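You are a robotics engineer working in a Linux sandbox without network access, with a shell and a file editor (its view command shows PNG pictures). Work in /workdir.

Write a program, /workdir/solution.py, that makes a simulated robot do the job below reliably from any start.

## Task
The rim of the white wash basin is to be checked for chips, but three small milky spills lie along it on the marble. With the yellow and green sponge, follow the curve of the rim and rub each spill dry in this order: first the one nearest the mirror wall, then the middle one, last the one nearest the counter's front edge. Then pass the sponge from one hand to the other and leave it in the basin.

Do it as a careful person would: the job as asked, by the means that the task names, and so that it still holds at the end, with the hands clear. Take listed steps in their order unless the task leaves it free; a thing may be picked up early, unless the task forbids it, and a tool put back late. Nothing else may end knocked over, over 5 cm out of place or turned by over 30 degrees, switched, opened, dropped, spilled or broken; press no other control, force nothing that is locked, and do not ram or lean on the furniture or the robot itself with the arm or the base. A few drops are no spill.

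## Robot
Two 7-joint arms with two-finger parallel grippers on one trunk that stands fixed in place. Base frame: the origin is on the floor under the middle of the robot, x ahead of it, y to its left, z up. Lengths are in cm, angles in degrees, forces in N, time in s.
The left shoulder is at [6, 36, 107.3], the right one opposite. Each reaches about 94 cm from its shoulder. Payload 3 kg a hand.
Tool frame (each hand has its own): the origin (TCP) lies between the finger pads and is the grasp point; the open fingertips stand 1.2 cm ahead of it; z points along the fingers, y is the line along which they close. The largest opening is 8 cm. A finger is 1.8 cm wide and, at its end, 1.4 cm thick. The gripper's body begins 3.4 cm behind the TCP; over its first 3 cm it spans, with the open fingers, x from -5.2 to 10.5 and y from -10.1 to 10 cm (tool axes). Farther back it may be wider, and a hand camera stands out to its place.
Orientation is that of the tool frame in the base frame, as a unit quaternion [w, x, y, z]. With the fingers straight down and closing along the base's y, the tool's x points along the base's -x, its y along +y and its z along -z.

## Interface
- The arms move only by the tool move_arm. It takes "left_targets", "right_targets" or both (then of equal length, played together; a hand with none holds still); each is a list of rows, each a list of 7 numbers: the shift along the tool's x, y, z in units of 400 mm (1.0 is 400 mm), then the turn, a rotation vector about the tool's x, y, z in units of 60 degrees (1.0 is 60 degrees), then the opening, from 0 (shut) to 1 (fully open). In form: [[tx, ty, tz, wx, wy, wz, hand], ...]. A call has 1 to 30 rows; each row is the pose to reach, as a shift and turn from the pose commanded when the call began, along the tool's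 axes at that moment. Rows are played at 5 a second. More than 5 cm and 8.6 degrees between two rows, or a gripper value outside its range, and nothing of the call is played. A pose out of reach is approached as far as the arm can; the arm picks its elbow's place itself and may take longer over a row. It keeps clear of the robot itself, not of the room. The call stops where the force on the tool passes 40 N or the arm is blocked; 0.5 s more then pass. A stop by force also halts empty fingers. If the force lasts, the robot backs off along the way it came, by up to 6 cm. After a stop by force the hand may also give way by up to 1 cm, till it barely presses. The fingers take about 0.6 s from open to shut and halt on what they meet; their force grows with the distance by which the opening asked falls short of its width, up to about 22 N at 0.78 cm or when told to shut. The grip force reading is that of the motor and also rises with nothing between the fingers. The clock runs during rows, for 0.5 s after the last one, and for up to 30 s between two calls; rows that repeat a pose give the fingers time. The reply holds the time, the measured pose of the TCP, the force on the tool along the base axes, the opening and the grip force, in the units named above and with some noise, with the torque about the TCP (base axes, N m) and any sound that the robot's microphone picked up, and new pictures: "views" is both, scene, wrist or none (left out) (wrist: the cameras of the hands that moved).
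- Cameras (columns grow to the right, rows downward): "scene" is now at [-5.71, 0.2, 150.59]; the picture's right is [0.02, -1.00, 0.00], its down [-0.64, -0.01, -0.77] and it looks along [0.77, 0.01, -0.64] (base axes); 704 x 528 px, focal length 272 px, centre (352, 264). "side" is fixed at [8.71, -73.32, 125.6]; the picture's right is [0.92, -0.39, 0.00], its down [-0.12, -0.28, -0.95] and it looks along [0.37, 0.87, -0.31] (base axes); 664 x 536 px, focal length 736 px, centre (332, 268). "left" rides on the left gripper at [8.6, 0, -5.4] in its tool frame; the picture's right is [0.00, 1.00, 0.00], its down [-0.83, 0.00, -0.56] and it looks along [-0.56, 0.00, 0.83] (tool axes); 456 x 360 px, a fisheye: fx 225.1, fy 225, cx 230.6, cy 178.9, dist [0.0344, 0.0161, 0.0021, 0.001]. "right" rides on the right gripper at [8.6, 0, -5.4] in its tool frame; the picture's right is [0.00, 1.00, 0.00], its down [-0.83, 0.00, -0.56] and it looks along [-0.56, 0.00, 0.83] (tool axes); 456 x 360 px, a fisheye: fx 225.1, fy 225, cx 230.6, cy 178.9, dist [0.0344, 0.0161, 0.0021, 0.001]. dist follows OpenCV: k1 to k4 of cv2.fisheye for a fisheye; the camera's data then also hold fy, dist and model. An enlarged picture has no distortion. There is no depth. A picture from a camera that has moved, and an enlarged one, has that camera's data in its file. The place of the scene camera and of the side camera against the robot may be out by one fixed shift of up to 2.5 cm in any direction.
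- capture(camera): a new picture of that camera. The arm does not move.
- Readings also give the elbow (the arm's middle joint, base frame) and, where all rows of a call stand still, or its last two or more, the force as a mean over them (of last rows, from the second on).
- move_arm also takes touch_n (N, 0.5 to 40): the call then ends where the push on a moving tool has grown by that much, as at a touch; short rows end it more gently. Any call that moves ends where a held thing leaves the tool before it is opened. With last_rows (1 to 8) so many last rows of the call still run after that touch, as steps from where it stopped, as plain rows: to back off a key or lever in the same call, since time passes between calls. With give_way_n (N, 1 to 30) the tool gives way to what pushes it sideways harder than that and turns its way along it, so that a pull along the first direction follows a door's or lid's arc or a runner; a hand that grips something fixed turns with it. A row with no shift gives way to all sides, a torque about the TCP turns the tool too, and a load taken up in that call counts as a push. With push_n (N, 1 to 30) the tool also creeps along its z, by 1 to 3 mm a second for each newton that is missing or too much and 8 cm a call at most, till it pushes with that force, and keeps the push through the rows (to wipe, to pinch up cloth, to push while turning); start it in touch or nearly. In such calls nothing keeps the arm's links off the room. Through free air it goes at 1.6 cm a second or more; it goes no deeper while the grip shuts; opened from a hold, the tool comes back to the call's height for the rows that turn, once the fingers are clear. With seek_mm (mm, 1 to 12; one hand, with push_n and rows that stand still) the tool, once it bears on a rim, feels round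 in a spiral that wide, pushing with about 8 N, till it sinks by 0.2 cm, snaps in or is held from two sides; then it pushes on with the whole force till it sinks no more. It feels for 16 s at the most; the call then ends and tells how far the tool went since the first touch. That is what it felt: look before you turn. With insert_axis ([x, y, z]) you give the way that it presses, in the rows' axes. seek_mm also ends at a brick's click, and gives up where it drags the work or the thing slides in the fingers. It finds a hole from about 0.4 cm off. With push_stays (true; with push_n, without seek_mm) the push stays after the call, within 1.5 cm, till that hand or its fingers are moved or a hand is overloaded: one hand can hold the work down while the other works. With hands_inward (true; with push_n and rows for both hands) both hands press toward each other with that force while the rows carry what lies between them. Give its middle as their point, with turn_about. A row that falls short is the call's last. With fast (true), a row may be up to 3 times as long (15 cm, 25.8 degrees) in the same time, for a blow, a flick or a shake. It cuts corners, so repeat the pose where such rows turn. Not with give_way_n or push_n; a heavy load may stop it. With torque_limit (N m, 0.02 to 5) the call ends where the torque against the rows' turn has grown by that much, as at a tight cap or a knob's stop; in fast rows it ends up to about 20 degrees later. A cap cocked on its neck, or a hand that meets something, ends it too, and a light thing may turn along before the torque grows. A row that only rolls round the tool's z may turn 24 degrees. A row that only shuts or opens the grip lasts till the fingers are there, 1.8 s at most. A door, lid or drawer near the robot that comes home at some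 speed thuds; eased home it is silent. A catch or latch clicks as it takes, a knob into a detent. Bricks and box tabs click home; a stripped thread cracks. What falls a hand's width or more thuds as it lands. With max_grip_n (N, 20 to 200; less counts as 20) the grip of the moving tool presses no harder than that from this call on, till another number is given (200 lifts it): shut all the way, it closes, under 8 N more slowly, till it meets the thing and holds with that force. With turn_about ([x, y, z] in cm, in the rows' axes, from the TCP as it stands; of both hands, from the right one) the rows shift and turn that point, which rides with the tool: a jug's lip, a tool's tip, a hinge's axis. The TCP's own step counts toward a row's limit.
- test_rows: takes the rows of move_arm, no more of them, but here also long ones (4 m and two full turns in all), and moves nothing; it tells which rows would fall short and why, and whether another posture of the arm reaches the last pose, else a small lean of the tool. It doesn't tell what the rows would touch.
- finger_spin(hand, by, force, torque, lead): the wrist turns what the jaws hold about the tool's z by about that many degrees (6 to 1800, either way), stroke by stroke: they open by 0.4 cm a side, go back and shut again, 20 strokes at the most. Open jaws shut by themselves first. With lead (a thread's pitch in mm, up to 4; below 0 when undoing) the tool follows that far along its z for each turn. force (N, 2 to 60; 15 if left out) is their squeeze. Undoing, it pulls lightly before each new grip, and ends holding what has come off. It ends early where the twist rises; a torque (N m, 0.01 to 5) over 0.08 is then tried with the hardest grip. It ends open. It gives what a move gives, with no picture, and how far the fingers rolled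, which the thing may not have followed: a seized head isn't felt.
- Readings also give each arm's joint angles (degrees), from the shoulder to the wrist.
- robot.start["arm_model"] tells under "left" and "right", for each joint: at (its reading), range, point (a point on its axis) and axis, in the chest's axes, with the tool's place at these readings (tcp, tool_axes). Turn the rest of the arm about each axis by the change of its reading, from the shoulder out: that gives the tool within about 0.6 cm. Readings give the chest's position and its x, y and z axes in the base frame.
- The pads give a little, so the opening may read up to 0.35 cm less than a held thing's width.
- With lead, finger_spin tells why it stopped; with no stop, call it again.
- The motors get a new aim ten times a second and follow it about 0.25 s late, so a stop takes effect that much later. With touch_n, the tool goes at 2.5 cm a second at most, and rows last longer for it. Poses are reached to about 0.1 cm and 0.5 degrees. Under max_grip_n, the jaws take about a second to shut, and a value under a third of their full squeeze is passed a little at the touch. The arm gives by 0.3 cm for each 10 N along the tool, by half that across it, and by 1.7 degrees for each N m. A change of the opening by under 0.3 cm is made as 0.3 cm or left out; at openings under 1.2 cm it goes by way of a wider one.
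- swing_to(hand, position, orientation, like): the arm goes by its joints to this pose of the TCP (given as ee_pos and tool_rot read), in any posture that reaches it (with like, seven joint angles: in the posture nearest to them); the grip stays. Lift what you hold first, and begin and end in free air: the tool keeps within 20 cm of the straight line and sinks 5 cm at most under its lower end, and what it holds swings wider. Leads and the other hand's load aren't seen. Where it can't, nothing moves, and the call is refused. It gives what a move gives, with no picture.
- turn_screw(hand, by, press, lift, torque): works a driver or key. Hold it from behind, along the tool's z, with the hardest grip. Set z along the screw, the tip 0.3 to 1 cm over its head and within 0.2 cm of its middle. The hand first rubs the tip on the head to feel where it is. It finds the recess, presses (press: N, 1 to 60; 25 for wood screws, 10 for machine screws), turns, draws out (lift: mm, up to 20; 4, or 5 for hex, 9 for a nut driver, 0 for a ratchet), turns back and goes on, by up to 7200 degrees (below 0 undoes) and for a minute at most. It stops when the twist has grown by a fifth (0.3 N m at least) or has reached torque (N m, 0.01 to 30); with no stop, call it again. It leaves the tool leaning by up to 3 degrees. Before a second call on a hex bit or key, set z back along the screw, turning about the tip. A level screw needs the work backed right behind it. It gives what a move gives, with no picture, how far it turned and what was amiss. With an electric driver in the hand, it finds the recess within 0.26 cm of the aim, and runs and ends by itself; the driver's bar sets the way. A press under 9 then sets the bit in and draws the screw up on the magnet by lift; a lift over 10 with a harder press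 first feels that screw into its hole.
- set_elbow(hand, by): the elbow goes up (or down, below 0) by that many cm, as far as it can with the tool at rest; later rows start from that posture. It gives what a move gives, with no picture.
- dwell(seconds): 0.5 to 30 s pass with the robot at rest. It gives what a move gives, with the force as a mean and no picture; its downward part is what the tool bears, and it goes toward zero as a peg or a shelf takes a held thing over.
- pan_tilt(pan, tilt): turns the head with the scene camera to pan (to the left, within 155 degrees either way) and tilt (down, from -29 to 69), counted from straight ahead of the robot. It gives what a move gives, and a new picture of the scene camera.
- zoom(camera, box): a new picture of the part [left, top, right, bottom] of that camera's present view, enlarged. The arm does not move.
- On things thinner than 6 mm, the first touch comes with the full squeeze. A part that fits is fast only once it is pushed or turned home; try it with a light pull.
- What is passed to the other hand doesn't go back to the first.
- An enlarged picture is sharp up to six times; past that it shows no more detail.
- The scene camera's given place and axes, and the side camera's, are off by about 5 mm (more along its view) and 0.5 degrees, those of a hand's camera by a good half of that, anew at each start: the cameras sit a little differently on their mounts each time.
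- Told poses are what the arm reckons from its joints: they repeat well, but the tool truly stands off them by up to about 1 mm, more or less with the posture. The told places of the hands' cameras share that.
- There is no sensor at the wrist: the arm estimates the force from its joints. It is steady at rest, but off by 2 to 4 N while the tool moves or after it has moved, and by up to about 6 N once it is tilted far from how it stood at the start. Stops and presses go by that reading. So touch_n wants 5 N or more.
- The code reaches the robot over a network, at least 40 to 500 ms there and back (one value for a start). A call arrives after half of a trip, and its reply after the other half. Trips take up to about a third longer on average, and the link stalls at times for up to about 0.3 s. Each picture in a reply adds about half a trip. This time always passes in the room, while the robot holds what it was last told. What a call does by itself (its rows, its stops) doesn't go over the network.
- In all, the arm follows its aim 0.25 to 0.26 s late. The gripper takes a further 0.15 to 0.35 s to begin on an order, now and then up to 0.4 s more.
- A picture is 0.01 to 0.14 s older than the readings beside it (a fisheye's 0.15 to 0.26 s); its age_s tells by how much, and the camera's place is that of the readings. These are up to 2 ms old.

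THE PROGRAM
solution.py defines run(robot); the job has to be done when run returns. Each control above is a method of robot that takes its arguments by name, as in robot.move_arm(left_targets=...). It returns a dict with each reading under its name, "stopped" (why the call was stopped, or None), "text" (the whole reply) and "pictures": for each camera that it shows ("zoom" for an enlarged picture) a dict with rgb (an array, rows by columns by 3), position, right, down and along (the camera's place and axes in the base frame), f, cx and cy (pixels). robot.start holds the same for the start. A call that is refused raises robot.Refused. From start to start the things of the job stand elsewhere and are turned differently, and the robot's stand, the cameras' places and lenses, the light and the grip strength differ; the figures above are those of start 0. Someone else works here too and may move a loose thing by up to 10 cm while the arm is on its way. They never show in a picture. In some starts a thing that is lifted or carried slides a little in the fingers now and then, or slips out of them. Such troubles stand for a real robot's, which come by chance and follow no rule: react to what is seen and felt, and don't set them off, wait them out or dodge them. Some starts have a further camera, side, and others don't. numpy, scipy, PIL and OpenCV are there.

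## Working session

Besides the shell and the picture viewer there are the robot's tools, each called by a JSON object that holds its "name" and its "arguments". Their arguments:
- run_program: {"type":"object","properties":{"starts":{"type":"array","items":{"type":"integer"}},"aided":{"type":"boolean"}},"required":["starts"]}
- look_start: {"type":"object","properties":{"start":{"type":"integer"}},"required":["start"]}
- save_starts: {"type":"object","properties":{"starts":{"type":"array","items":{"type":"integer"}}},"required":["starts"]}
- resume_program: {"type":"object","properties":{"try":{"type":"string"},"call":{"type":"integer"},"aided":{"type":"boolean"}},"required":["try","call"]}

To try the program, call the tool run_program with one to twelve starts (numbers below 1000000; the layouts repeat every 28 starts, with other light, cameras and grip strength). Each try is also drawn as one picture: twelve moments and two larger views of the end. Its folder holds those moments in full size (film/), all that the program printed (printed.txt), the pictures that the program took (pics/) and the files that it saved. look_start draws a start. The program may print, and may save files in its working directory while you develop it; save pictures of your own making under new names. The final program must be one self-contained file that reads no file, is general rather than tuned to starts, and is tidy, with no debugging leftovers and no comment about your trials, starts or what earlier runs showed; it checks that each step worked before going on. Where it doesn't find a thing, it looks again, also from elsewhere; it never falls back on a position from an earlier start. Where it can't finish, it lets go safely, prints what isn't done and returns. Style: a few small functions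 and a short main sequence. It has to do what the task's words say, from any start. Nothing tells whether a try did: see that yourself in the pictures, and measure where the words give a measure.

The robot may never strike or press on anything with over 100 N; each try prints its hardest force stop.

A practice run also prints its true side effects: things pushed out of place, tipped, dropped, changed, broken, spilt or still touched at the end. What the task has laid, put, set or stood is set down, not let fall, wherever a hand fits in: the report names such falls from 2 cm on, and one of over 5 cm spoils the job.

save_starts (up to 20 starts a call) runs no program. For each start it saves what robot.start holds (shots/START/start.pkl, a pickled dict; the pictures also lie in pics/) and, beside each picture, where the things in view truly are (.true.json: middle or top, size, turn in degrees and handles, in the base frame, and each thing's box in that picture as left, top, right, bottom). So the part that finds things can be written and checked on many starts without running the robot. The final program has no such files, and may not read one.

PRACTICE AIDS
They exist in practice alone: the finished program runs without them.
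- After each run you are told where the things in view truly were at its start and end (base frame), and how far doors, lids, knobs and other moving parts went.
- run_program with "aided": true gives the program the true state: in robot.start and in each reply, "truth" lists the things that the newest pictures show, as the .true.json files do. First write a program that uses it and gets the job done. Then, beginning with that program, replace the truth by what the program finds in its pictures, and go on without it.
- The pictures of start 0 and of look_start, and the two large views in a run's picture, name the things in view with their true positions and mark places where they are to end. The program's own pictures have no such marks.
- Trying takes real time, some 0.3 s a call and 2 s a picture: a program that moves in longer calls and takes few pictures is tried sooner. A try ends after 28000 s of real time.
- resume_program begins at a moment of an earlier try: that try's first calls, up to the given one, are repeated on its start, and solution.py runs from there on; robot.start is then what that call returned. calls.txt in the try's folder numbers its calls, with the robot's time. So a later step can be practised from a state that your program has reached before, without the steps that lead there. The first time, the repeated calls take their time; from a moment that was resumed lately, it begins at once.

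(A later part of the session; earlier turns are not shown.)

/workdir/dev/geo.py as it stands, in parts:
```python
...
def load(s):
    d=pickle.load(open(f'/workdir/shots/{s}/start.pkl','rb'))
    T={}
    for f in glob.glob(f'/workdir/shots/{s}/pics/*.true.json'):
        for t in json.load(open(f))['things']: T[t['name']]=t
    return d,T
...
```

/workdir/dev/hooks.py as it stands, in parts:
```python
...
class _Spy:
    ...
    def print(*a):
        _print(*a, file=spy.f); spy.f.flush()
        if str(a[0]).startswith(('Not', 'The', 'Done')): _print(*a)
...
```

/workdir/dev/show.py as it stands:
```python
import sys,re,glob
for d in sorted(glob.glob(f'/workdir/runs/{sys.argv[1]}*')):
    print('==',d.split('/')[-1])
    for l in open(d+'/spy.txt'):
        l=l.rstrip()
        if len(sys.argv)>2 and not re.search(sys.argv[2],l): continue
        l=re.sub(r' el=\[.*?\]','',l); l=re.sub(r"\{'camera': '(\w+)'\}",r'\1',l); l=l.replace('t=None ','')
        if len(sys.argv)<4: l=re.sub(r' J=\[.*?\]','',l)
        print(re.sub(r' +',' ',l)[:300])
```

{"name": "run_program", "arguments": {"starts": [2037,2039,2040,2041,2019,2016,2017,2018,2023,2024], "aided": false}}

```text
start 2037: the program ran to its end; ended at 150 s after 95 calls; force stops 0; side effects: none; picture: runs/015_start2037/film.png
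truly, at the start (base frame, cm): sponge middle [57.3, 17.8, 91.1]; wash basin top [56.5, -26.5, 73.8], turned 180.0 degrees; hair gel tube middle [76.2, 26.4, 101.5], turned -135.0 degrees; herb tonic bottle middle [80.7, 23.5, 97.9], turned -110.0 degrees; deodorant stick middle [76.4, 34.3, 98.5], turned -110.0 degrees; body foam can middle [81.3, 30.0, 100.3], turned -110.0 degrees; basin hot tap middle [80.5, -18.8, 95.9], turned to 0.0 degrees (shut 0.0, open 180.0); basin plug rod middle [80.4, -29.3, 95.8], slid to -0.0 (shut 0.0, open 2.0); ribbed rinse cup middle [84.4, 1.2, 95.8], turned 180.0 degrees; lace pattern basket middle [80.0, 34.2, 95.9], turned 173.0 degrees; hair wax tin middle [85.4, 9.5, 92.3], turned -120.0 degrees; basin cold tap middle [79.7, -39.2, 95.9], turned to 0.0 degrees (shut 0.0, open 180.0); mouthwash bottle middle [81.6, 37.5, 100.1], turned -100.0 degrees; dental floss card middle [77.0, 40.8, 96.8], turned -95.0 degrees; soap pump middle [82.5, -50.3, 110.3], slid to -0.0 (shut 0.0, open 1.3); green basin cloth middle [85.8, -26.7, 90.5], its own corners [[86.1, -19.8, 89.6], [85.9, -33.1, 89.6], [83.0, -33.9, 91.2], [82.3, -20.6, 91.0]], 34% lying open
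truly, at the end (base frame, cm): sponge middle [55.1, -20.2, 75.4]; wash basin top [56.5, -26.5, 73.8], turned 180.0 degrees; hair gel tube middle [76.2, 26.4, 101.5], turned -135.0 degrees; deodorant stick middle [76.4, 34.3, 98.5], turned -110.0 degrees; body foam can middle [81.3, 30.0, 100.3], turned -110.0 degrees; herb tonic bottle middle [80.7, 23.5, 97.9], turned -110.0 degrees; mouthwash bottle middle [81.6, 37.5, 100.1], turned -100.0 degrees; dental floss card middle [77.0, 40.8, 96.8], turned -95.0 degrees; lace pattern basket middle [80.0, 34.2, 95.9], turned 173.0 degrees; door lever middle [27.6, 54.5, 110.0], turned to -0.0 degrees (shut 0.0, open 35.0); deodorant can middle [83.3, 44.1, 97.1], turned -100.0 degrees; basin plug middle [56.5, -26.5, 74.8], slid to 0.8 (shut 0.0, open 0.8)
truly, parts that move: basin hot tap turns from 0 (shut) to 180 (open) degrees: 0 at the start, 0 to 0 on the way, 0 at the end; basin plug rod slides from 0 (shut) to 20 (open) mm: -0 at the start, -0 to -0 on the way, -0 at the end; basin cold tap turns from 0 (shut) to 180 (open) degrees: 0 at the start, 0 to 0 on the way, 0 at the end; soap pump slides from 0 (shut) to 13 (open) mm: -0 at the start, -0 to -0 on the way, -0 at the end; door lever turns from 0 (shut) to 35 (open) degrees: -0 at the start, -0 to -0 on the way, -0 at the end; basin plug slides from 0 (shut) to 8 (open) mm: 8 at the start, 8 to 8 on the way, 8 at the end

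start 2039: the program ran to its end; ended at 143 s after 94 calls; force stops 0; side effects: none; picture: runs/015_start2039/film.png
truly, at the start (base frame, cm): sponge middle [51.7, 18.8, 91.1]; wash basin top [56.5, -26.5, 73.8], turned 180.0 degrees; hair gel tube middle [76.2, 26.4, 101.5], turned -135.0 degrees; deodorant stick middle [76.4, 34.3, 98.5], turned -110.0 degrees; herb tonic bottle middle [80.7, 23.5, 97.9], turned -110.0 degrees; body foam can middle [81.3, 30.0, 100.3], turned -110.0 degrees; lace pattern basket middle [80.0, 34.2, 95.9], turned 173.0 degrees; dental floss card middle [77.0, 40.8, 96.8], turned -95.0 degrees; mouthwash bottle middle [81.6, 37.5, 100.1], turned -100.0 degrees; door lever middle [27.6, 54.5, 110.0], turned to -0.0 degrees (shut 0.0, open 35.0); basin hot tap middle [80.5, -18.8, 95.9], turned to 0.0 degrees (shut 0.0, open 180.0); deodorant can middle [83.3, 44.1, 97.1], turned -100.0 degrees; basin plug rod middle [80.4, -29.3, 95.8], slid to -0.0 (shut 0.0, open 2.0); hair wax tin middle [85.4, 9.5, 92.3], turned -120.0 degrees; basin cold tap middle [79.7, -39.2, 95.9], turned to 0.0 degrees (shut 0.0, open 180.0); ribbed rinse cup middle [84.4, 1.2, 95.8], turned 180.0 degrees
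truly, at the end (base frame, cm): sponge middle [55.4, -20.1, 75.4]; wash basin top [56.5, -26.5, 73.8], turned 180.0 degrees; hair gel tube middle [76.2, 26.4, 101.5], turned -135.0 degrees; deodorant stick middle [76.4, 34.3, 98.5], turned -110.0 degrees; body foam can middle [81.3, 30.0, 100.3], turned -110.0 degrees; herb tonic bottle middle [80.7, 23.5, 97.9], turned -110.0 degrees; mouthwash bottle middle [81.6, 37.5, 100.1], turned -100.0 degrees; dental floss card middle [77.0, 40.8, 96.8], turned -95.0 degrees; lace pattern basket middle [80.0, 34.2, 95.9], turned 173.0 degrees; door lever middle [27.6, 54.5, 110.0], turned to -0.0 degrees (shut 0.0, open 35.0); deodorant can middle [83.3, 44.1, 97.1], turned -100.0 degrees; basin plug middle [56.5, -26.5, 74.8], slid to 0.8 (shut 0.0, open 0.8)
truly, parts that move: door lever turns from 0 (shut) to 35 (open) degrees: -0 at the start, -0 to -0 on the way, -0 at the end; basin hot tap turns from 0 (shut) to 180 (open) degrees: 0 at the start, 0 to 0 on the way, 0 at the end; basin plug rod slides from 0 (shut) to 20 (open) mm: -0 at the start, -0 to -0 on the way, -0 at the end; basin cold tap turns from 0 (shut) to 180 (open) degrees: 0 at the start, 0 to 0 on the way, 0 at the end; basin plug slides from 0 (shut) to 8 (open) mm: 8 at the start, 8 to 8 on the way, 8 at the end

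start 2040: the program ran to its end; ended at 185 s after 95 calls; force stops 0; side effects: none; picture: runs/015_start2040/film.png
truly, at the start (base frame, cm): sponge middle [52.9, 21.7, 91.1]; wash basin top [61.5, -21.5, 73.8], turned 180.0 degrees; basin plug rod middle [85.4, -24.3, 95.8], slid to -0.0 (shut 0.0, open 2.0); basin cold tap middle [84.7, -34.2, 95.9], turned to 0.0 degrees (shut 0.0, open 180.0); soap pump middle [87.5, -45.3, 110.3], slid to -0.0 (shut 0.0, open 1.3); hair gel tube middle [81.2, 31.4, 101.5], turned -135.0 degrees; door lever middle [32.6, 59.5, 110.0], turned to -0.0 degrees (shut 0.0, open 35.0); basin hot tap middle [85.5, -13.8, 95.9], turned to 0.0 degrees (shut 0.0, open 180.0); deodorant stick middle [81.4, 39.3, 98.5], turned -110.0 degrees; herb tonic bottle middle [85.7, 28.5, 97.9], turned -110.0 degrees; body foam can middle [86.3, 35.0, 100.3], turned -110.0 degrees; liquid soap bottle middle [87.9, -45.6, 98.7], turned -125.0 degrees; basin plug middle [61.5, -21.5, 74.8], slid to 0.8 (shut 0.0, open 0.8)
truly, at the end (base frame, cm): sponge middle [60.0, -15.6, 75.4]; wash basin top [61.5, -21.5, 73.8], turned 180.0 degrees; hair gel tube middle [81.2, 31.4, 101.5], turned -135.0 degrees; deodorant stick middle [81.4, 39.3, 98.5], turned -110.0 degrees; body foam can middle [86.3, 35.0, 100.3], turned -110.0 degrees; herb tonic bottle middle [85.7, 28.5, 97.9], turned -110.0 degrees; mouthwash bottle middle [86.6, 42.5, 100.1], turned -100.0 degrees; lace pattern basket middle [85.0, 39.2, 95.9], turned 173.0 degrees; dental floss card middle [82.0, 45.8, 96.8], turned -95.0 degrees; door lever middle [32.6, 59.5, 110.0], turned to -0.0 degrees (shut 0.0, open 35.0); deodorant can middle [88.3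, 49.1, 97.1], turned -100.0 degrees; basin plug middle [61.5, -21.5, 74.8], slid to 0.8 (shut 0.0, open 0.8)
truly, parts that move: basin plug rod slides from 0 (shut) to 20 (open) mm: -0 at the start, -0 to -0 on the way, -0 at the end; basin cold tap turns from 0 (shut) to 180 (open) degrees: 0 at the start, 0 to 0 on the way, 0 at the end; soap pump slides from 0 (shut) to 13 (open) mm: -0 at the start, -0 to -0 on the way, -0 at the end; door lever turns from 0 (shut) to 35 (open) degrees: -0 at the start, -0 to -0 on the way, -0 at the end; basin hot tap turns from 0 (shut) to 180 (open) degrees: 0 at the start, 0 to 0 on the way, 0 at the end; basin plug slides from 0 (shut) to 8 (open) mm: 8 at the start, 8 to 8 on the way, 8 at the end

start 2041: the program ran to its end; ended at 167 s after 95 calls; force stops 0; side effects: none; picture: runs/015_start2041/film.png
truly, at the start (base frame, cm): sponge middle [54.7, 21.2, 91.1]; wash basin top [56.5, -26.5, 73.8], turned 180.0 degrees; hair gel tube middle [76.2, 26.4, 101.5], turned -135.0 degrees; herb tonic bottle middle [80.7, 23.5, 97.9], turned -110.0 degrees; body foam can middle [81.3, 30.0, 100.3], turned -110.0 degrees; deodorant stick middle [76.4, 34.3, 98.5], turned -110.0 degrees; mouthwash bottle middle [81.6, 37.5, 100.1], turned -100.0 degrees; lace pattern basket middle [80.0, 34.2, 95.9], turned 173.0 degrees; dental floss card middle [77.0, 40.8, 96.8], turned -95.0 degrees; hair wax tin middle [85.4, 9.5, 92.3], turned -120.0 degrees; ribbed rinse cup middle [84.4, 1.2, 95.8], turned 180.0 degrees; basin plug rod middle [80.4, -29.3, 95.8], slid to -0.0 (shut 0.0, open 2.0); basin cold tap middle [79.7, -39.2, 95.9], turned to 0.0 degrees (shut 0.0, open 180.0); deodorant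 can middle [83.3, 44.1, 97.1], turned -100.0 degrees; basin hot tap middle [80.5, -18.8, 95.9], turned to 0.0 degrees (shut 0.0, open 180.0); soap pump middle [82.5, -50.3, 110.3], slid to -0.0 (shut 0.0, open 1.3)
truly, at the end (base frame, cm): sponge middle [55.3, -20.3, 75.4]; wash basin top [56.5, -26.5, 73.8], turned 180.0 degrees; hair gel tube middle [76.2, 26.4, 101.5], turned -135.0 degrees; deodorant stick middle [76.4, 34.3, 98.5], turned -110.0 degrees; body foam can middle [81.3, 30.0, 100.3], turned -110.0 degrees; herb tonic bottle middle [80.7, 23.5, 97.9], turned -110.0 degrees; mouthwash bottle middle [81.6, 37.5, 100.1], turned -100.0 degrees; dental floss card middle [77.0, 40.8, 96.8], turned -95.0 degrees; lace pattern basket middle [80.0, 34.2, 95.9], turned 173.0 degrees; door lever middle [27.6, 54.5, 110.0], turned to -0.0 degrees (shut 0.0, open 35.0); deodorant can middle [83.3, 44.1, 97.1], turned -100.0 degrees; basin plug middle [56.5, -26.5, 74.8], slid to 0.8 (shut 0.0, open 0.8)
truly, parts that move: basin plug rod slides from 0 (shut) to 20 (open) mm: -0 at the start, -0 to -0 on the way, -0 at the end; basin cold tap turns from 0 (shut) to 180 (open) degrees: 0 at the start, 0 to 0 on the way, 0 at the end; basin hot tap turns from 0 (shut) to 180 (open) degrees: 0 at the start, 0 to 0 on the way, 0 at the end; soap pump slides from 0 (shut) to 13 (open) mm: -0 at the start, -0 to -0 on the way, -0 at the end; door lever turns from 0 (shut) to 35 (open) degrees: -0 at the start, -0 to -0 on the way, -0 at the end; basin plug slides from 0 (shut) to 8 (open) mm: 8 at the start, 8 to 8 on the way, 8 at the end

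start 2019: the program ran to its end; ended at 179 s after 94 calls; force stops 0; side effects: none; picture: runs/015_start2019/film.png
truly, at the start (base frame, cm): sponge middle [52.8, 24.4, 91.1]; wash basin top [56.5, -21.5, 73.8], turned -180.0 degrees; hair gel tube middle [76.2, 31.4, 101.5], turned -135.0 degrees; deodorant stick middle [76.4, 39.3, 98.5], turned -110.0 degrees; herb tonic bottle middle [80.7, 28.5, 97.9], turned -110.0 degrees; body foam can middle [81.3, 35.0, 100.3], turned -110.0 degrees; lace pattern basket middle [80.0, 39.2, 95.9], turned 173.0 degrees; dental floss card middle [76.9, 45.8, 96.8], turned -95.0 degrees; mouthwash bottle middle [81.6, 42.5, 100.1], turned -100.0 degrees; door lever middle [27.6, 59.5, 110.0], turned to -0.0 degrees (shut 0.0, open 35.0); basin plug middle [56.5, -21.5, 74.8], slid to 0.8 (shut 0.0, open 0.8); basin plug rod middle [80.4, -24.3, 95.8], slid to -0.0 (shut 0.0, open 2.0); basin hot tap middle [80.5, -13.8, 95.9], turned to 0.0 degrees (shut 0.0, open 180.0); basin cold tap middle [79.7, -34.2, 95.9], turned to 0.0 degrees (shut 0.0, open 180.0); hair wax tin middle [85.4, 14.5, 92.3], turned -120.0 degrees; ribbed rinse cup middle [84.4, 6.2, 95.8], turned -180.0 degrees
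truly, at the end (base frame, cm): sponge middle [54.9, -15.8, 75.4]; wash basin top [56.5, -21.5, 73.8], turned -180.0 degrees; hair gel tube middle [76.2, 31.4, 101.5], turned -135.0 degrees; deodorant stick middle [76.4, 39.3, 98.5], turned -110.0 degrees; body foam can middle [81.3, 35.0, 100.3], turned -110.0 degrees; herb tonic bottle middle [80.7, 28.5, 97.9], turned -110.0 degrees; mouthwash bottle middle [81.6, 42.5, 100.1], turned -100.0 degrees; lace pattern basket middle [80.0, 39.2, 95.9], turned 173.0 degrees; dental floss card middle [76.9, 45.8, 96.8], turned -95.0 degrees; door lever middle [27.6, 59.5, 110.0], turned to -0.0 degrees (shut 0.0, open 35.0); deodorant can middle [83.2, 49.2, 97.1], turned -100.0 degrees; basin plug middle [56.5, -21.5, 74.8], slid to 0.8 (shut 0.0, open 0.8)
truly, parts that move: door lever turns from 0 (shut) to 35 (open) degrees: -0 at the start, -0 to -0 on the way, -0 at the end; basin plug slides from 0 (shut) to 8 (open) mm: 8 at the start, 8 to 8 on the way, 8 at the end; basin plug rod slides from 0 (shut) to 20 (open) mm: -0 at the start, -0 to -0 on the way, -0 at the end; basin hot tap turns from 0 (shut) to 180 (open) degrees: 0 at the start, 0 to 0 on the way, 0 at the end; basin cold tap turns from 0 (shut) to 180 (open) degrees: 0 at the start, 0 to 0 on the way, 0 at the end; soap pump slides from 0 (shut) to 13 (open) mm: -0 at the start, -0 to -0 on the way, -0 at the end

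start 2016: the program ran to its end; ended at 148 s after 93 calls; force stops 0; side effects: none; picture: runs/015_start2016/film.png
truly, at the start (base frame, cm): sponge middle [45.7, 25.6, 91.1]; wash basin top [51.5, -21.5, 73.8], turned 180.0 degrees; hair gel tube middle [71.2, 31.4, 101.5], turned -135.0 degrees; basin hot tap middle [75.5, -13.8, 95.9], turned to 0.0 degrees (shut 0.0, open 180.0); basin plug rod middle [75.4, -24.3, 95.8], slid to -0.0 (shut 0.0, open 2.0); deodorant stick middle [71.4, 39.3, 98.5], turned -110.0 degrees; herb tonic bottle middle [75.7, 28.5, 97.9], turned -110.0 degrees; body foam can middle [76.3, 35.0, 100.3], turned -110.0 degrees; basin plug middle [51.5, -21.5, 74.8], slid to 0.8 (shut 0.0, open 0.8); basin cold tap middle [74.7, -34.2, 95.9], turned to 0.0 degrees (shut 0.0, open 180.0); lace pattern basket middle [75.0, 39.2, 95.9], turned 173.0 degrees; mouthwash bottle middle [76.6, 42.5, 100.1], turned -100.0 degrees; dental floss card middle [72.0, 45.8, 96.8], turned -95.0 degrees; green basin cloth middle [80.8, -21.7, 90.5], its own corners [[81.1, -14.8, 89.6], [80.9, -28.1, 89.6], [78.0, -28.9, 91.2], [77.3, -15.6, 91.0]], 34% lying open; door lever middle [22.6, 59.5, 110.0], turned to -0.0 degrees (shut 0.0, open 35.0); lamp lead middle [79.2, 40.0, 138.1]
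truly, at the end (base frame, cm): sponge middle [50.4, -15.1, 75.4]; wash basin top [51.5, -21.5, 73.8], turned 180.0 degrees; hair gel tube middle [71.2, 31.4, 101.5], turned -135.0 degrees; deodorant stick middle [71.4, 39.3, 98.5], turned -110.0 degrees; body foam can middle [76.3, 35.0, 100.3], turned -110.0 degrees; herb tonic bottle middle [75.7, 28.5, 97.9], turned -110.0 degrees; mouthwash bottle middle [76.6, 42.5, 100.1], turned -100.0 degrees; dental floss card middle [72.0, 45.8, 96.8], turned -95.0 degrees; lace pattern basket middle [75.0, 39.2, 95.9], turned 173.0 degrees; door lever middle [22.6, 59.5, 110.0], turned to -0.0 degrees (shut 0.0, open 35.0); deodorant can middle [78.3, 49.1, 97.1], turned -100.0 degrees; lamp lead middle [76.9, 38.9, 154.2]; lamp lead middle [78.8, 36.9, 154.4]; basin plug middle [51.5, -21.5, 74.8], slid to 0.8 (shut 0.0, open 0.8)
truly, parts that move: basin hot tap turns from 0 (shut) to 180 (open) degrees: 0 at the start, 0 to 0 on the way, 0 at the end; basin plug rod slides from 0 (shut) to 20 (open) mm: -0 at the start, -0 to -0 on the way, -0 at the end; basin plug slides from 0 (shut) to 8 (open) mm: 8 at the start, 8 to 8 on the way, 8 at the end; basin cold tap turns from 0 (shut) to 180 (open) degrees: 0 at the start, 0 to 0 on the way, 0 at the end; door lever turns from 0 (shut) to 35 (open) degrees: -0 at the start, -0 to -0 on the way, -0 at the end; soap pump slides from 0 (shut) to 13 (open) mm: -0 at the start, -0 to -0 on the way, -0 at the end

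start 2017: the program ran to its end; ended at 175 s after 94 calls; force stops 0; side effects: none; picture: runs/015_start2017/film.png
truly, at the start (base frame, cm): sponge middle [48.4, 24.6, 91.1]; wash basin top [56.5, -21.5, 73.8], turned 180.0 degrees; hair gel tube middle [76.2, 31.4, 101.5], turned -135.0 degrees; basin hot tap middle [80.5, -13.8, 95.9], turned to 0.0 degrees (shut 0.0, open 180.0); basin plug rod middle [80.4, -24.3, 95.8], slid to -0.0 (shut 0.0, open 2.0); herb tonic bottle middle [80.7, 28.5, 97.9], turned -110.0 degrees; deodorant stick middle [76.4, 39.3, 98.5], turned -110.0 degrees; basin cold tap middle [79.7, -34.2, 95.9], turned to 0.0 degrees (shut 0.0, open 180.0); basin plug middle [56.5, -21.5, 74.8], slid to 0.8 (shut 0.0, open 0.8); body foam can middle [81.3, 35.0, 100.3], turned -110.0 degrees; green basin cloth middle [85.8, -21.7, 90.5], its own corners [[86.1, -14.8, 89.6], [85.9, -28.1, 89.6], [83.0, -28.9, 91.2], [82.3, -15.6, 91.0]], 34% lying open; soap pump middle [82.5, -45.3, 110.3], slid to -0.0 (shut 0.0, open 1.3); lace pattern basket middle [80.0, 39.2, 95.9], turned 173.0 degrees; mouthwash bottle middle [81.6, 42.5, 100.1], turned -100.0 degrees
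truly, at the end (base frame, cm): sponge middle [55.1, -14.9, 75.4]; wash basin top [56.5, -21.5, 73.8], turned 180.0 degrees; hair gel tube middle [76.2, 31.4, 101.5], turned -135.0 degrees; deodorant stick middle [76.4, 39.3, 98.5], turned -110.0 degrees; body foam can middle [81.3, 35.0, 100.3], turned -110.0 degrees; herb tonic bottle middle [80.7, 28.5, 97.9], turned -110.0 degrees; mouthwash bottle middle [81.6, 42.5, 100.1], turned -100.0 degrees; dental floss card middle [77.0, 45.8, 96.8], turned -95.0 degrees; lace pattern basket middle [80.0, 39.2, 95.9], turned 173.0 degrees; door lever middle [27.6, 59.5, 110.0], turned to -0.0 degrees (shut 0.0, open 35.0); deodorant can middle [83.3, 49.1, 97.1], turned -100.0 degrees
truly, parts that move: basin hot tap turns from 0 (shut) to 180 (open) degrees: 0 at the start, 0 to 0 on the way, 0 at the end; basin plug rod slides from 0 (shut) to 20 (open) mm: -0 at the start, -0 to -0 on the way, -0 at the end; basin cold tap turns from 0 (shut) to 180 (open) degrees: 0 at the start, 0 to 0 on the way, 0 at the end; basin plug slides from 0 (shut) to 8 (open) mm: 8 at the start, 8 to 8 on the way, 8 at the end; soap pump slides from 0 (shut) to 13 (open) mm: -0 at the start, -0 to -0 on the way, -0 at the end; door lever turns from 0 (shut) to 35 (open) degrees: -0 at the start, -0 to -0 on the way, -0 at the end

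start 2018: the program ran to its end; ended at 157 s after 94 calls; force stops 0; side effects: none; picture: runs/015_start2018/film.png
truly, at the start (base frame, cm): sponge middle [50.1, 18.1, 91.1]; wash basin top [61.5, -21.5, 73.8], turned 180.0 degrees; hair gel tube middle [81.2, 31.4, 101.5], turned -135.0 degrees; basin hot tap middle [85.5, -13.8, 95.9], turned to 0.0 degrees (shut 0.0, open 180.0); basin plug rod middle [85.4, -24.3, 95.8], slid to -0.0 (shut 0.0, open 2.0); herb tonic bottle middle [85.7, 28.5, 97.9], turned -110.0 degrees; deodorant stick middle [81.4, 39.3, 98.5], turned -110.0 degrees; body foam can middle [86.3, 35.0, 100.3], turned -110.0 degrees; basin cold tap middle [84.7, -34.2, 95.9], turned to 0.0 degrees (shut 0.0, open 180.0); basin plug middle [61.5, -21.5, 74.8], slid to 0.8 (shut 0.0, open 0.8); lace pattern basket middle [85.0, 39.2, 95.9], turned 173.0 degrees; mouthwash bottle middle [86.6, 42.5, 100.1], turned -100.0 degrees; dental floss card middle [82.0, 45.8, 96.8], turned -95.0 degrees; ribbed rinse cup middle [89.4, 6.2, 95.8], turned 180.0 degrees; soap pump middle [87.5, -45.3, 110.3], slid to -0.0 (shut 0.0, open 1.3); lamp lead middle [89.2, 40.0, 138.1]
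truly, at the end (base frame, cm): sponge middle [60.4, -15.3, 75.4]; wash basin top [61.5, -21.5, 73.8], turned 180.0 degrees; hair gel tube middle [81.2, 31.4, 101.5], turned -135.0 degrees; deodorant stick middle [81.4, 39.3, 98.5], turned -110.0 degrees; body foam can middle [86.3, 35.0, 100.3], turned -110.0 degrees; herb tonic bottle middle [85.7, 28.5, 97.9], turned -110.0 degrees; mouthwash bottle middle [86.6, 42.5, 100.1], turned -100.0 degrees; dental floss card middle [82.0, 45.8, 96.8], turned -95.0 degrees; lace pattern basket middle [85.0, 39.2, 95.9], turned 173.0 degrees; door lever middle [32.6, 59.5, 110.0], turned to -0.0 degrees (shut 0.0, open 35.0); deodorant can middle [88.3, 49.1, 97.1], turned -100.0 degrees; lamp lead middle [86.9, 38.9, 154.2]; lamp lead middle [88.8, 36.9, 154.4]; basin plug middle [61.5, -21.5, 74.8], slid to 0.8 (shut 0.0, open 0.8)
truly, parts that move: basin hot tap turns from 0 (shut) to 180 (open) degrees: 0 at the start, 0 to 0 on the way, 0 at the end; basin plug rod slides from 0 (shut) to 20 (open) mm: -0 at the start, -0 to -0 on the way, -0 at the end; basin cold tap turns from 0 (shut) to 180 (open) degrees: 0 at the start, 0 to 0 on the way, 0 at the end; basin plug slides from 0 (shut) to 8 (open) mm: 8 at the start, 8 to 8 on the way, 8 at the end; soap pump slides from 0 (shut) to 13 (open) mm: -0 at the start, -0 to -0 on the way, -0 at the end; door lever turns from 0 (shut) to 35 (open) degrees: -0 at the start, -0 to -0 on the way, -0 at the end

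start 2023: the program ran to its end; ended at 147 s after 94 calls; force stops 0; side effects: none; picture: runs/015_start2023/film.png
truly, at the start (base frame, cm): sponge middle [69.7, 26.0, 91.1]; wash basin top [61.5, -21.5, 73.8], turned 180.0 degrees; hair gel tube middle [81.2, 31.4, 101.5], turned -135.0 degrees; basin hot tap middle [85.5, -13.8, 95.9], turned to 0.0 degrees (shut 0.0, open 180.0); basin plug rod middle [85.4, -24.3, 95.8], slid to -0.0 (shut 0.0, open 2.0); deodorant stick middle [81.4, 39.3, 98.5], turned -110.0 degrees; door lever middle [32.6, 59.5, 110.0], turned to -0.0 degrees (shut 0.0, open 35.0); herb tonic bottle middle [85.7, 28.5, 97.9], turned -110.0 degrees; basin cold tap middle [84.7, -34.2, 95.9], turned to 0.0 degrees (shut 0.0, open 180.0); body foam can middle [86.3, 35.0, 100.3], turned -110.0 degrees; dental floss card middle [82.0, 45.8, 96.8], turned -95.0 degrees; lace pattern basket middle [85.0, 39.2, 95.9], turned 173.0 degrees; basin plug middle [61.5, -21.5, 74.8], slid to 0.8 (shut 0.0, open 0.8); mouthwash bottle middle [86.6, 42.5, 100.1], turned -100.0 degrees; green basin cloth middle [90.8, -21.7, 90.5], its own corners [[91.1, -14.8, 89.6], [90.9, -28.1, 89.6], [88.0, -28.9, 91.2], [87.3, -15.6, 91.0]], 34% lying open; soap pump middle [87.5, -45.3, 110.3], slid to -0.0 (shut 0.0, open 1.3)
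truly, at the end (base frame, cm): sponge middle [60.5, -14.8, 75.4]; wash basin top [61.5, -21.5, 73.8], turned 180.0 degrees; hair gel tube middle [81.2, 31.4, 101.5], turned -135.0 degrees; deodorant stick middle [81.4, 39.3, 98.5], turned -110.0 degrees; body foam can middle [86.3, 35.0, 100.3], turned -110.0 degrees; lamp lead middle [89.2, 40.0, 138.1]; herb tonic bottle middle [85.7, 28.5, 97.9], turned -110.0 degrees; mouthwash bottle middle [86.6, 42.5, 100.1], turned -100.0 degrees; dental floss card middle [82.0, 45.8, 96.8], turned -95.0 degrees; lace pattern basket middle [85.0, 39.2, 95.9], turned 173.0 degrees; door lever middle [32.6, 59.5, 110.0], turned to -0.0 degrees (shut 0.0, open 35.0); deodorant can middle [88.3, 49.1, 97.1], turned -100.0 degrees; basin plug middle [61.5, -21.5, 74.8], slid to 0.8 (shut 0.0, open 0.8)
truly, parts that move: basin hot tap turns from 0 (shut) to 180 (open) degrees: 0 at the start, 0 to 0 on the way, 0 at the end; basin plug rod slides from 0 (shut) to 20 (open) mm: -0 at the start, -0 to -0 on the way, -0 at the end; door lever turns from 0 (shut) to 35 (open) degrees: -0 at the start, -0 to -0 on the way, -0 at the end; basin cold tap turns from 0 (shut) to 180 (open) degrees: 0 at the start, 0 to 0 on the way, 0 at the end; basin plug slides from 0 (shut) to 8 (open) mm: 8 at the start, 8 to 8 on the way, 8 at the end; soap pump slides from 0 (shut) to 13 (open) mm: -0 at the start, -0 to -0 on the way, -0 at the end

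start 2024: the program ran to its end; ended at 169 s after 104 calls; force stops 0; side effects: none; picture: runs/015_start2024/film.png
truly, at the start (base frame, cm): sponge middle [63.6, 17.8, 91.1]; wash basin top [56.5, -21.5, 73.8], turned 180.0 degrees; hair gel tube middle [76.2, 31.4, 101.5], turned -135.0 degrees; deodorant stick middle [76.4, 39.3, 98.5], turned -110.0 degrees; body foam can middle [81.3, 35.0, 100.3], turned -110.0 degrees; herb tonic bottle middle [80.7, 28.5, 97.9], turned -110.0 degrees; dental floss card middle [77.0, 45.8, 96.8], turned -95.0 degrees; lace pattern basket middle [80.0, 39.2, 95.9], turned 173.0 degrees; mouthwash bottle middle [81.6, 42.5, 100.1], turned -100.0 degrees; basin hot tap middle [80.5, -13.8, 95.9], turned to 0.0 degrees (shut 0.0, open 180.0); deodorant can middle [83.3, 49.1, 97.1], turned -100.0 degrees; basin plug rod middle [80.4, -24.3, 95.8], slid to -0.0 (shut 0.0, open 2.0); door lever middle [27.6, 59.5, 110.0], turned to -0.0 degrees (shut 0.0, open 35.0); basin cold tap middle [79.7, -34.2, 95.9], turned to 0.0 degrees (shut 0.0, open 180.0); hair wax tin middle [85.4, 14.5, 92.3], turned -120.0 degrees; lamp lead middle [84.2, 40.0, 138.1]
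truly, at the end (base frame, cm): sponge middle [54.8, -15.6, 75.4]; wash basin top [56.5, -21.5, 73.8], turned 180.0 degrees; hair gel tube middle [76.2, 31.4, 101.5], turned -135.0 degrees; deodorant stick middle [76.4, 39.3, 98.5], turned -110.0 degrees; body foam can middle [81.3, 35.0, 100.3], turned -110.0 degrees; herb tonic bottle middle [80.7, 28.5, 97.9], turned -110.0 degrees; mouthwash bottle middle [81.6, 42.5, 100.1], turned -100.0 degrees; lace pattern basket middle [80.0, 39.2, 95.9], turned 173.0 degrees; dental floss card middle [77.0, 45.8, 96.8], turned -95.0 degrees; door lever middle [27.6, 59.5, 110.0], turned to -0.0 degrees (shut 0.0, open 35.0); deodorant can middle [83.3, 49.1, 97.1], turned -100.0 degrees; basin plug middle [56.5, -21.5, 74.8], slid to 0.8 (shut 0.0, open 0.8)
truly, parts that move: basin hot tap turns from 0 (shut) to 180 (open) degrees: 0 at the start, 0 to 0 on the way, 0 at the end; basin plug rod slides from 0 (shut) to 20 (open) mm: -0 at the start, -0 to -0 on the way, -0 at the end; door lever turns from 0 (shut) to 35 (open) degrees: -0 at the start, -0 to -0 on the way, -0 at the end; basin cold tap turns from 0 (shut) to 180 (open) degrees: 0 at the start, 0 to 0 on the way, 0 at the end; soap pump slides from 0 (shut) to 13 (open) mm: -0 at the start, -0 to -0 on the way, -0 at the end; basin plug slides from 0 (shut) to 8 (open) mm: 8 at the start, 8 to 8 on the way, 8 at the end
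```

```bash
cd /workdir && python3 dev/show.py 015 'residue [0-9]|sponge\?|floor|^counter|hand frame|Not' | cut -c1-100 | paste -sd' ' | sed 's/== /\n/g' | sed 's/0000000*[0-9]//g; s/9999999*[0-9]//g' | cut -c1-520; cat runs/015_start2023/printed.txt
```

```text
015_start2016 hand frame [ 51.16 -21.19 89.3 ] -1.67783856019377 [17.7 22.38] sponge? [-7.01 46.76] [9.29 6.1 ] 140 54.64 sponge? [-6.79 46.84] [9.16 6.28] 141 56.4 counter [ 51.16 -21.19 89.51] residue 0.0 residue 0.0 residue 0.0 floor -14.01 
015_start2017 hand frame [ 56.08 -20.89 89.29] -2.503147959709133 [17.58 22.09] sponge? [-9.72 45.42] [9.31 6.22] 129 56.8 sponge? [-9.52 45.14] [9.26 6.32] 129 57.4 counter [ 56.08 -20.89 89.47] residue 0.0 residue 0.0 residue 0.0 floor -13.92 
015_start2018 hand frame [ 61.35 -21.33 89.1 ] -1.580673217773452 [17.76 22.23] sponge? [-12.32 39.1 ] [9.24 6.23] 3 56.76 sponge? [-12.4 39.1] [9.2 6.2] 180 55.76 counter [ 61.35 -21.33 89.59] residue 0.0 residue 0.0 residue 0.0 floor -13.98 
015_start2019 hand frame [ 56.31 -22.02 89.44] -1.7917301654815783 [17.85 22.44] sponge? [-4.84 45.88] [9.37 6.17] 105 56.44 sponge? [-5.38 45.83] [9.46 6.55] 104 60.76 counter [ 56.31 -22.02 89.53] residue 0.0 residue 0.0 residue 0.0 floor -13.90 
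015_start2023 hand frame [ 61.54 -20.9 89.4 ] -1.7579700350761518 [17.57 22.05] sponge? [ 6.8 47.2] [8.8 6. ] 180 51.6 sponge? [ 6.9 47.3] [9. 6.2] 180 54.6 counter [ 61.54 -20.9 89.48] residue 0.0 residue 0.0 residue 0.0 floor -14.15 
015_start2024 hand frame [ 56.23 -21.79 88.61] -2.1894388198852113 [17.93 22.58] sponge? [ 6.08 39.56] [9.07 6.15] 159 53.88 sponge? [-2.74 39.6 ] [9.25 6.27] 159 56.12 sponge? [-2.7 39.39] [9.36 6.55] 159 60.2 counter [ 56.23 -21.79 89.51] residue 0.0 residue 0.0 residue 0.0 floor -14.0 
015_start2037 hand frame [ 56.27 -26.17 89.39] -1.6695328950881674 [17.53 21.97] sponge? [-0.25 43.77] [9.08 6.01] 84 53.2 sponge? [-0.43 44.09] [8.9 6.13] 84 53.2 counter [ 56.27 -26.17 89.53] residue 0.0 residue 0.0 residue 0.0 floor -14.0 
015_start2039 hand frame [ 56.48 -26.26 89.22] -1.6164597272873207 [17.7 22.42] sponge? [-5.93 45.07] [9.08 6.33] 53 55.96 sponge? [-6.18 45.06] [9. 6.36] 53 55.56 counter [ 56.48 -26.26 89.57] residue 0.0 residue 0.0 residue 0.0 floor -14.17 
015_start2040 hand frame [ 61.61 -21.9 89.15] -1.690096020698583 [18.1 22.68] sponge? [-9.97 43.21] [9.51 6.46] 22 59.645 sponge? [-9.42 43.23] [9.81 6.73] 21 64.84 counter [ 61.61 -21.9 89.63] residue 0.0 residue 0.0 residue 0.0 floor -14.12 
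015_start2041 hand frame [ 56.23 -26.44 89.2 ] -2.318237304687497 [17.7 22.26] sponge? [-3.38 47.43] [9.26 6.1 ] 99 54.52 sponge? [-3.62 47.47] [9.25 6.36] 98 57.4 counter [ 56.23 -26.44 89.55] residue 0.0 residue 0.0 residue 0.0 floor -14.11
```

View /workdir/runs/015_start2023/film.png

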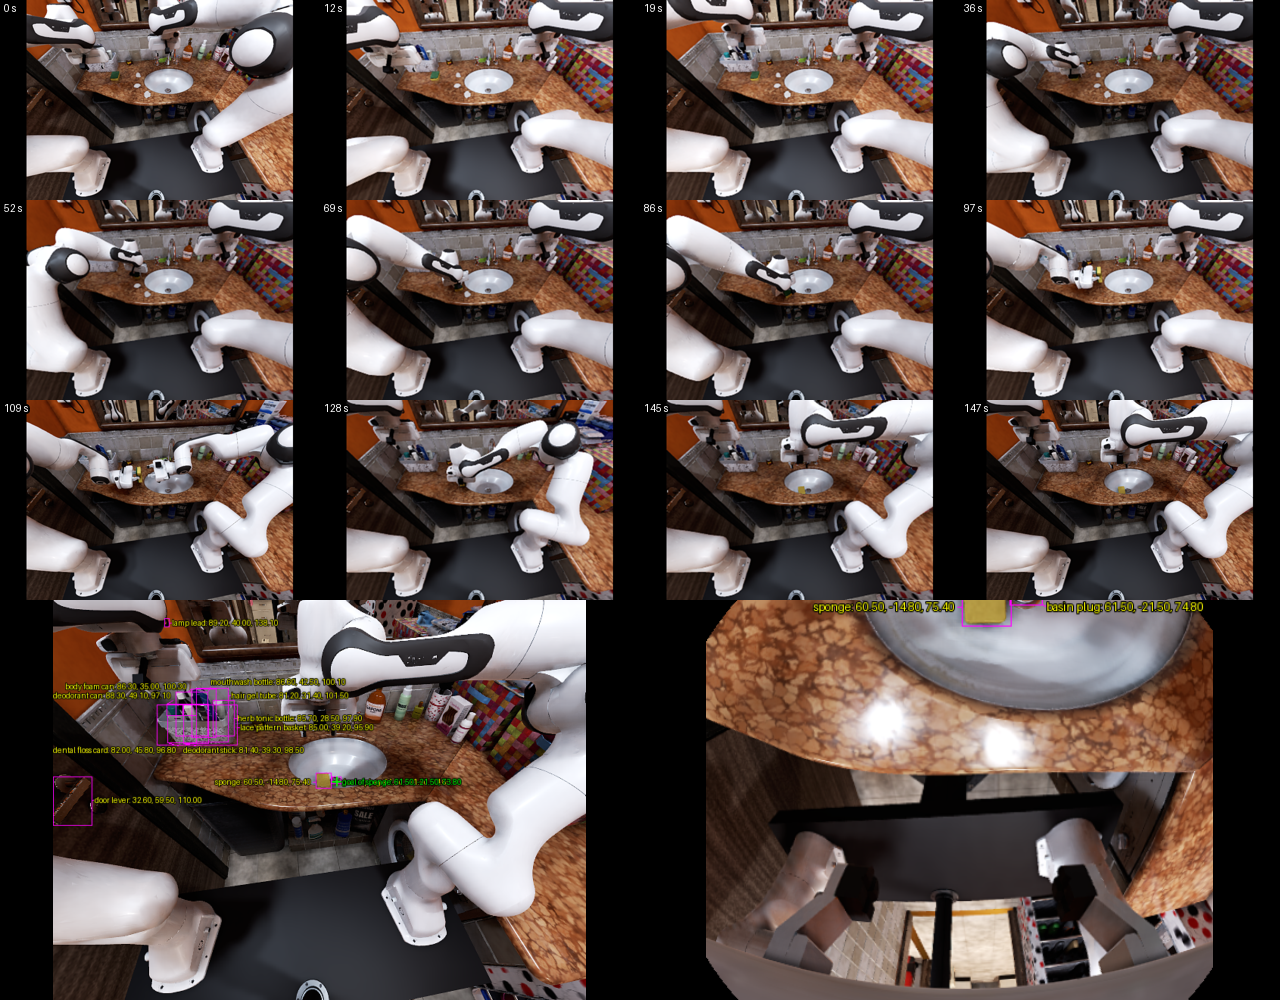

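```bash
cd /workdir && ls runs/015_start2023 runs/015_start2023/film runs/015_start2023/pics | head -90; python3 -c "
from PIL import Image
im=Image.open('runs/015_start2023/film.png'); print(im.size)
w,h=im.size; s=w/1280
im.crop((int(150*s),int(720*s),int(500*s),int(830*s))).resize((1400,440),Image.LANCZOS).save('dev/m1.png')"
```

```text
runs/015_start2023:
calls.txt
film
film.png
pics
printed.txt
solution.py
spy.txt

runs/015_start2023/film:
00_0s.png
01_12s.png
02_19s.png
03_36s.png
04_52s.png
05_69s.png
06_86s.png
07_97s.png
08_109s.png
09_128s.png
10_145s.png
11_147s.png

runs/015_start2023/pics:
000_left.json
000_left.png
000_right.json
000_right.png
000_scene.json
000_scene.png
000_side.json
000_side.png
002_right.json
002_right.png
005_right.json
005_right.png
007_left.json
007_left.png
011_left.json
011_left.png
015_scene.json
015_scene.png
018_left.json
018_left.png
022_left.json
022_left.png
028_left.json
028_left.png
031_left.json
031_left.png
049_left.json
049_left.png
060_left.json
060_left.png
071_left.json
071_left.png
078_left.json
078_left.png
083_right.json
083_right.png
085_scene.json
085_scene.png
092_left.json
092_left.png
100_right.json
100_right.png
108_right.json
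108_right.png
112_right.json
112_right.png
114_scene.json
114_scene.png
(1280, 1000)
```

View /workdir/dev/m1.png

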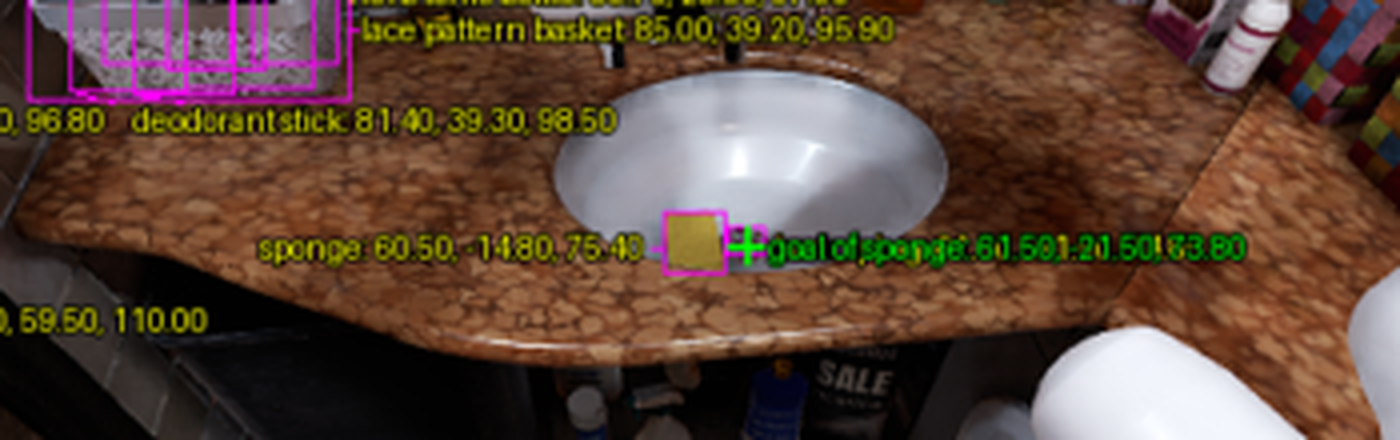

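```bash
cd /workdir && cat dev/mont.py; python3 - <<'E'
from PIL import Image
import glob
fs=['runs/015_start2023/pics/%s.png'%n for n in ('031_left','049_left','078_left','083_right','100_right','108_right')]
W=Image.new('RGB',(456*3,720))
for i,f in enumerate(fs): W.paste(Image.open(f),(456*(i%3),360*(i//3)))
W.save('dev/m1.png')
import pickle
for s in range(28):
    d=pickle.load(open(f'shots/{s}/start.pkl','rb')); print(s,d['head pan, tilt'],d['left_ee_pos'],d['right_ee_pos'],end=' | ' if s%2==0 else '\n')
E
python3 --version; python3 dev/show.py 015_start2023 'pass_over|put_down' j | cut -c1-170
```

```text
import sys, cv2, numpy as np
def mont(files, out, cols, scale=1.0, labels=None):
    ims=[cv2.imread(f) if isinstance(f,str) else f for f in files]
    h=max(i.shape[0] for i in ims); w=max(i.shape[1] for i in ims)
    rows=(len(ims)+cols-1)//cols
    M=np.zeros((rows*h,cols*w,3),np.uint8)
    for k,i in enumerate(ims):
        i=i.copy()
        if labels: cv2.putText(i,str(labels[k]),(5,20),0,0.7,(0,255,0),2)
        M[k//cols*h:k//cols*h+i.shape[0],k%cols*w:k%cols*w+i.shape[1]]=i
    if scale!=1: M=cv2.resize(M,None,fx=scale,fy=scale,interpolation=cv2.INTER_AREA if scale<1 else cv2.INTER_CUBIC)
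    cv2.imwrite(out,M)
0 [1.1, 40.0] [55.56, 25.55, 118.4] [53.24, -15.14, 113.97] | 1 [-2.9, 44.3] [57.13, 32.25, 114.51] [49.89, -17.23, 120.64]
2 [6.8, 43.4] [57.2, 33.36, 118.47] [57.75, -28.69, 110.69] | 3 [3.9, 40.8] [45.58, 27.5, 113.73] [50.38, -17.0, 113.58]
4 [-17.7, 56.5] [54.09, 17.38, 118.65] [46.94, -27.05, 116.58] | 5 [35.6, 37.0] [36.05, 41.69, 111.95] [48.4, 3.18, 116.94]
6 [-6.8, 32.4] [52.64, 29.76, 111.37] [63.33, -25.35, 118.1] | 7 [14.0, 52.3] [56.94, 28.86, 115.66] [47.0, -21.93, 111.88]
8 [-12.1, 53.0] [60.19, 34.88, 117.27] [56.28, -18.03, 116.58] | 9 [-12.3, 50.2] [60.07, 27.86, 112.15] [51.12, -18.48, 110.29]
10 [-2.2, 42.5] [49.92, 16.75, 116.95] [48.83, -25.52, 118.22] | 11 [0.7, 53.2] [54.88, 29.61, 111.03] [58.94, -24.79, 113.23]
12 [5.9, 52.8] [55.49, 26.35, 119.31] [51.71, -18.8, 120.94] | 13 [8.3, 38.6] [49.5, 19.43, 120.09] [54.41, -17.59, 114.9]
14 [6.2, 38.9] [49.05, 22.05, 113.15] [45.63, -16.49, 114.96] | 15 [8.6, 37.1] [46.78, 26.75, 118.92] [52.44, -21.96, 113.53]
16 [-11.9, 55.9] [52.9, 22.97, 117.13] [46.83, -12.58, 115.87] | 17 [-10.3, 50.5] [60.85, 25.31, 117.37] [56.58, -22.92, 121.04]
18 [-7.7, 37.4] [56.01, 26.36, 113.69] [51.91, -21.48, 119.5] | 19 [-5.6, 55.3] [47.47, 20.74, 112.26] [44.3, -19.57, 116.65]
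20 [-3.1, 51.1] [50.04, 21.95, 118.53] [60.28, -26.24, 115.89] | 21 [3.0, 36.6] [49.05, 17.65, 120.45] [47.32, -26.3, 112.53]
22 [-2.9, 51.1] [62.31, 28.2, 113.53] [58.09, -31.98, 120.82] | 23 [3.5, 41.7] [49.06, 15.2, 120.98] [47.93, -20.19, 114.54]
24 [9.8, 34.4] [54.6, 29.42, 118.2] [60.06, -16.16, 120.96] | 25 [-6.8, 38.3] [48.81, 17.45, 112.17] [52.19, -19.03, 119.3]
26 [-1.9, 47.9] [58.57, 20.25, 114.75] [57.88, -21.99, 121.23] | 27 [-5.0, 39.3] [63.8, 19.42, 113.37] [48.54, -19.29, 115.87]
Python 3.13.15
== 015_start2023
60 t=92.0 pass_over/move L n=4 p=[-12. 24.58 13.02] yaw=21 F=[0.9, 1.2, -0.2] o=3.37 g=8.7 J=[ 26 3 10 122 0 55 55]
61 t=92.8 pass_over/raise_elbow {'by': 20} L n=0 p=[-12. 24.58 13.01] yaw=20 F=[0.9, 1.0, -0.4] o=3.37 g=9.1 J=[ 26 3 10 122 0 55 54] >> left hand out of reach, approache
62 t=97.2 pass_over/move L n=19 p=[-11.99 24.55 14.97] yaw=33 F=[4.1, -3.1, -1.0] o=3.37 g=8.7 J=[ 12 6 4 138 103 80 35]
64 pass_over/look left
65 t=101.9 pass_over/move R n=14 p=[-19.36 3.44 25.81] yaw=82 F=[-1.0, -0.1, -0.2] o=8.01 g=0.0 J=[ 36 -27 -7 134 -3 73 -49]
66 t=106.5 pass_over/move R n=20 p=[-11.77 16.31 17.78] yaw=-180 F=[-1.1, -1.4, 1.9] o=8.01 g=0.1 J=[ 113 -44 -89 138 79 41 -142]
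68 pass_over/look right
70 pass_over/look scene
71 t=111.1 pass_over/move R n=8 p=[-11.94 23.38 17.81] yaw=-180 F=[0.4, -0.4, 1.6] o=8.01 g=0.1 J=[ 128 -46 -92 132 87 35 -147]
72 t=112.9 pass_over/grip R n=3 p=[-11.94 23.35 17.8 ] yaw=-88 F=[-0.7, -0.8, 1.3] o=3.37 g=6.8 J=[ 128 -46 -92 132 87 35 -148]
73 t=114.7 pass_over/grip L n=3 p=[-11.98 24.55 15. ] yaw=47 F=[3.2, -3.6, -1.5] o=8.01 g=0.0 J=[ 12 6 4 138 102 80 35]
74 t=116.1 pass_over/move L n=4 p=[-12.28 30.48 14.97] yaw=-43 F=[5.2, -3.2, -1.5] o=8.01 g=0.0 J=[ 7 4 0 141 97 86 35]
76 pass_over/look left
77 t=118.9 pass_over/move L n=5 p=[-12.18 34.64 27.03] yaw=-180 F=[2.9, -3.4, -2.0] o=8.01 g=0.1 J=[ 4 -10 -2 139 91 88 51]
78 t=121.8 pass_over/swing L n=0 p=[-3.98 52. 32. ] yaw=0 F=[0.5, -0.8, -0.2] o=8.01 g=0.1 J=[ 3 -5 2 103 0 82 3]
79 t=128.4 put_down/move R n=30 p=[-12.03 22.11 6.43] yaw=171 F=[-1.0, -0.6, 0.3] o=3.33 g=8.3 J=[ 152 -43 -103 116 -48 63 -98]
80 t=129.2 put_down/move R n=1 p=[-12.06 22.01 5.97] yaw=177 F=[-0.5, -0.4, 0.8] o=3.33 g=8.9 J=[ 152 -44 -103 116 -50 63 -103]
82 put_down/look right
83 t=133.1 put_down/move R n=11 p=[-4.45 6.41 -8.08] yaw=177 F=[-1.8, -1.6, -0.6] o=3.33 g=8.8 J=[ 141 -53 -117 120 -65 52 -112]
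84 t=136.6 put_down/feel_down/move {'touch_n': 6} R n=24 p=[ -4.42 6.4 -14.15] yaw=177 F=[-1.4, -0.9, -0.6] o=3.33 g=8.2 J=[ 146 -58 -125 117 -71 48 -110] STOP row 14 (ri
85 t=138.2 put_down/grip R n=3 p=[ -4.21 5.7 -14.18] yaw=177 F=[1.6, -13.7, 1.0] o=7.24 g=0.1 J=[ 145 -58 -125 117 -71 48 -110]
86 t=139.2 put_down/rise/move R n=2 p=[ -4.46 6.33 -10.22] yaw=177 F=[-0.4, -0.3, -1.7] o=7.43 g=0.1 J=[ 142 -55 -120 119 -67 51 -112]
87 t=140.9 put_down/move R n=6 p=[-8.07 6.99 4.01] yaw=177 F=[0.0, -1.3, -0.9] o=7.43 g=0.1 J=[ 127 -43 -98 128 -53 59 -114]
89 put_down/look right
90 t=144.5 put_down/move R n=9 p=[-17.9 9.92 25.08] yaw=177 F=[-1.5, -0.9, -2.3] o=7.43 g=0.1 J=[ 109 -44 -59 125 -36 83 -111]
92 put_down/look right
94 put_down/look scene
```

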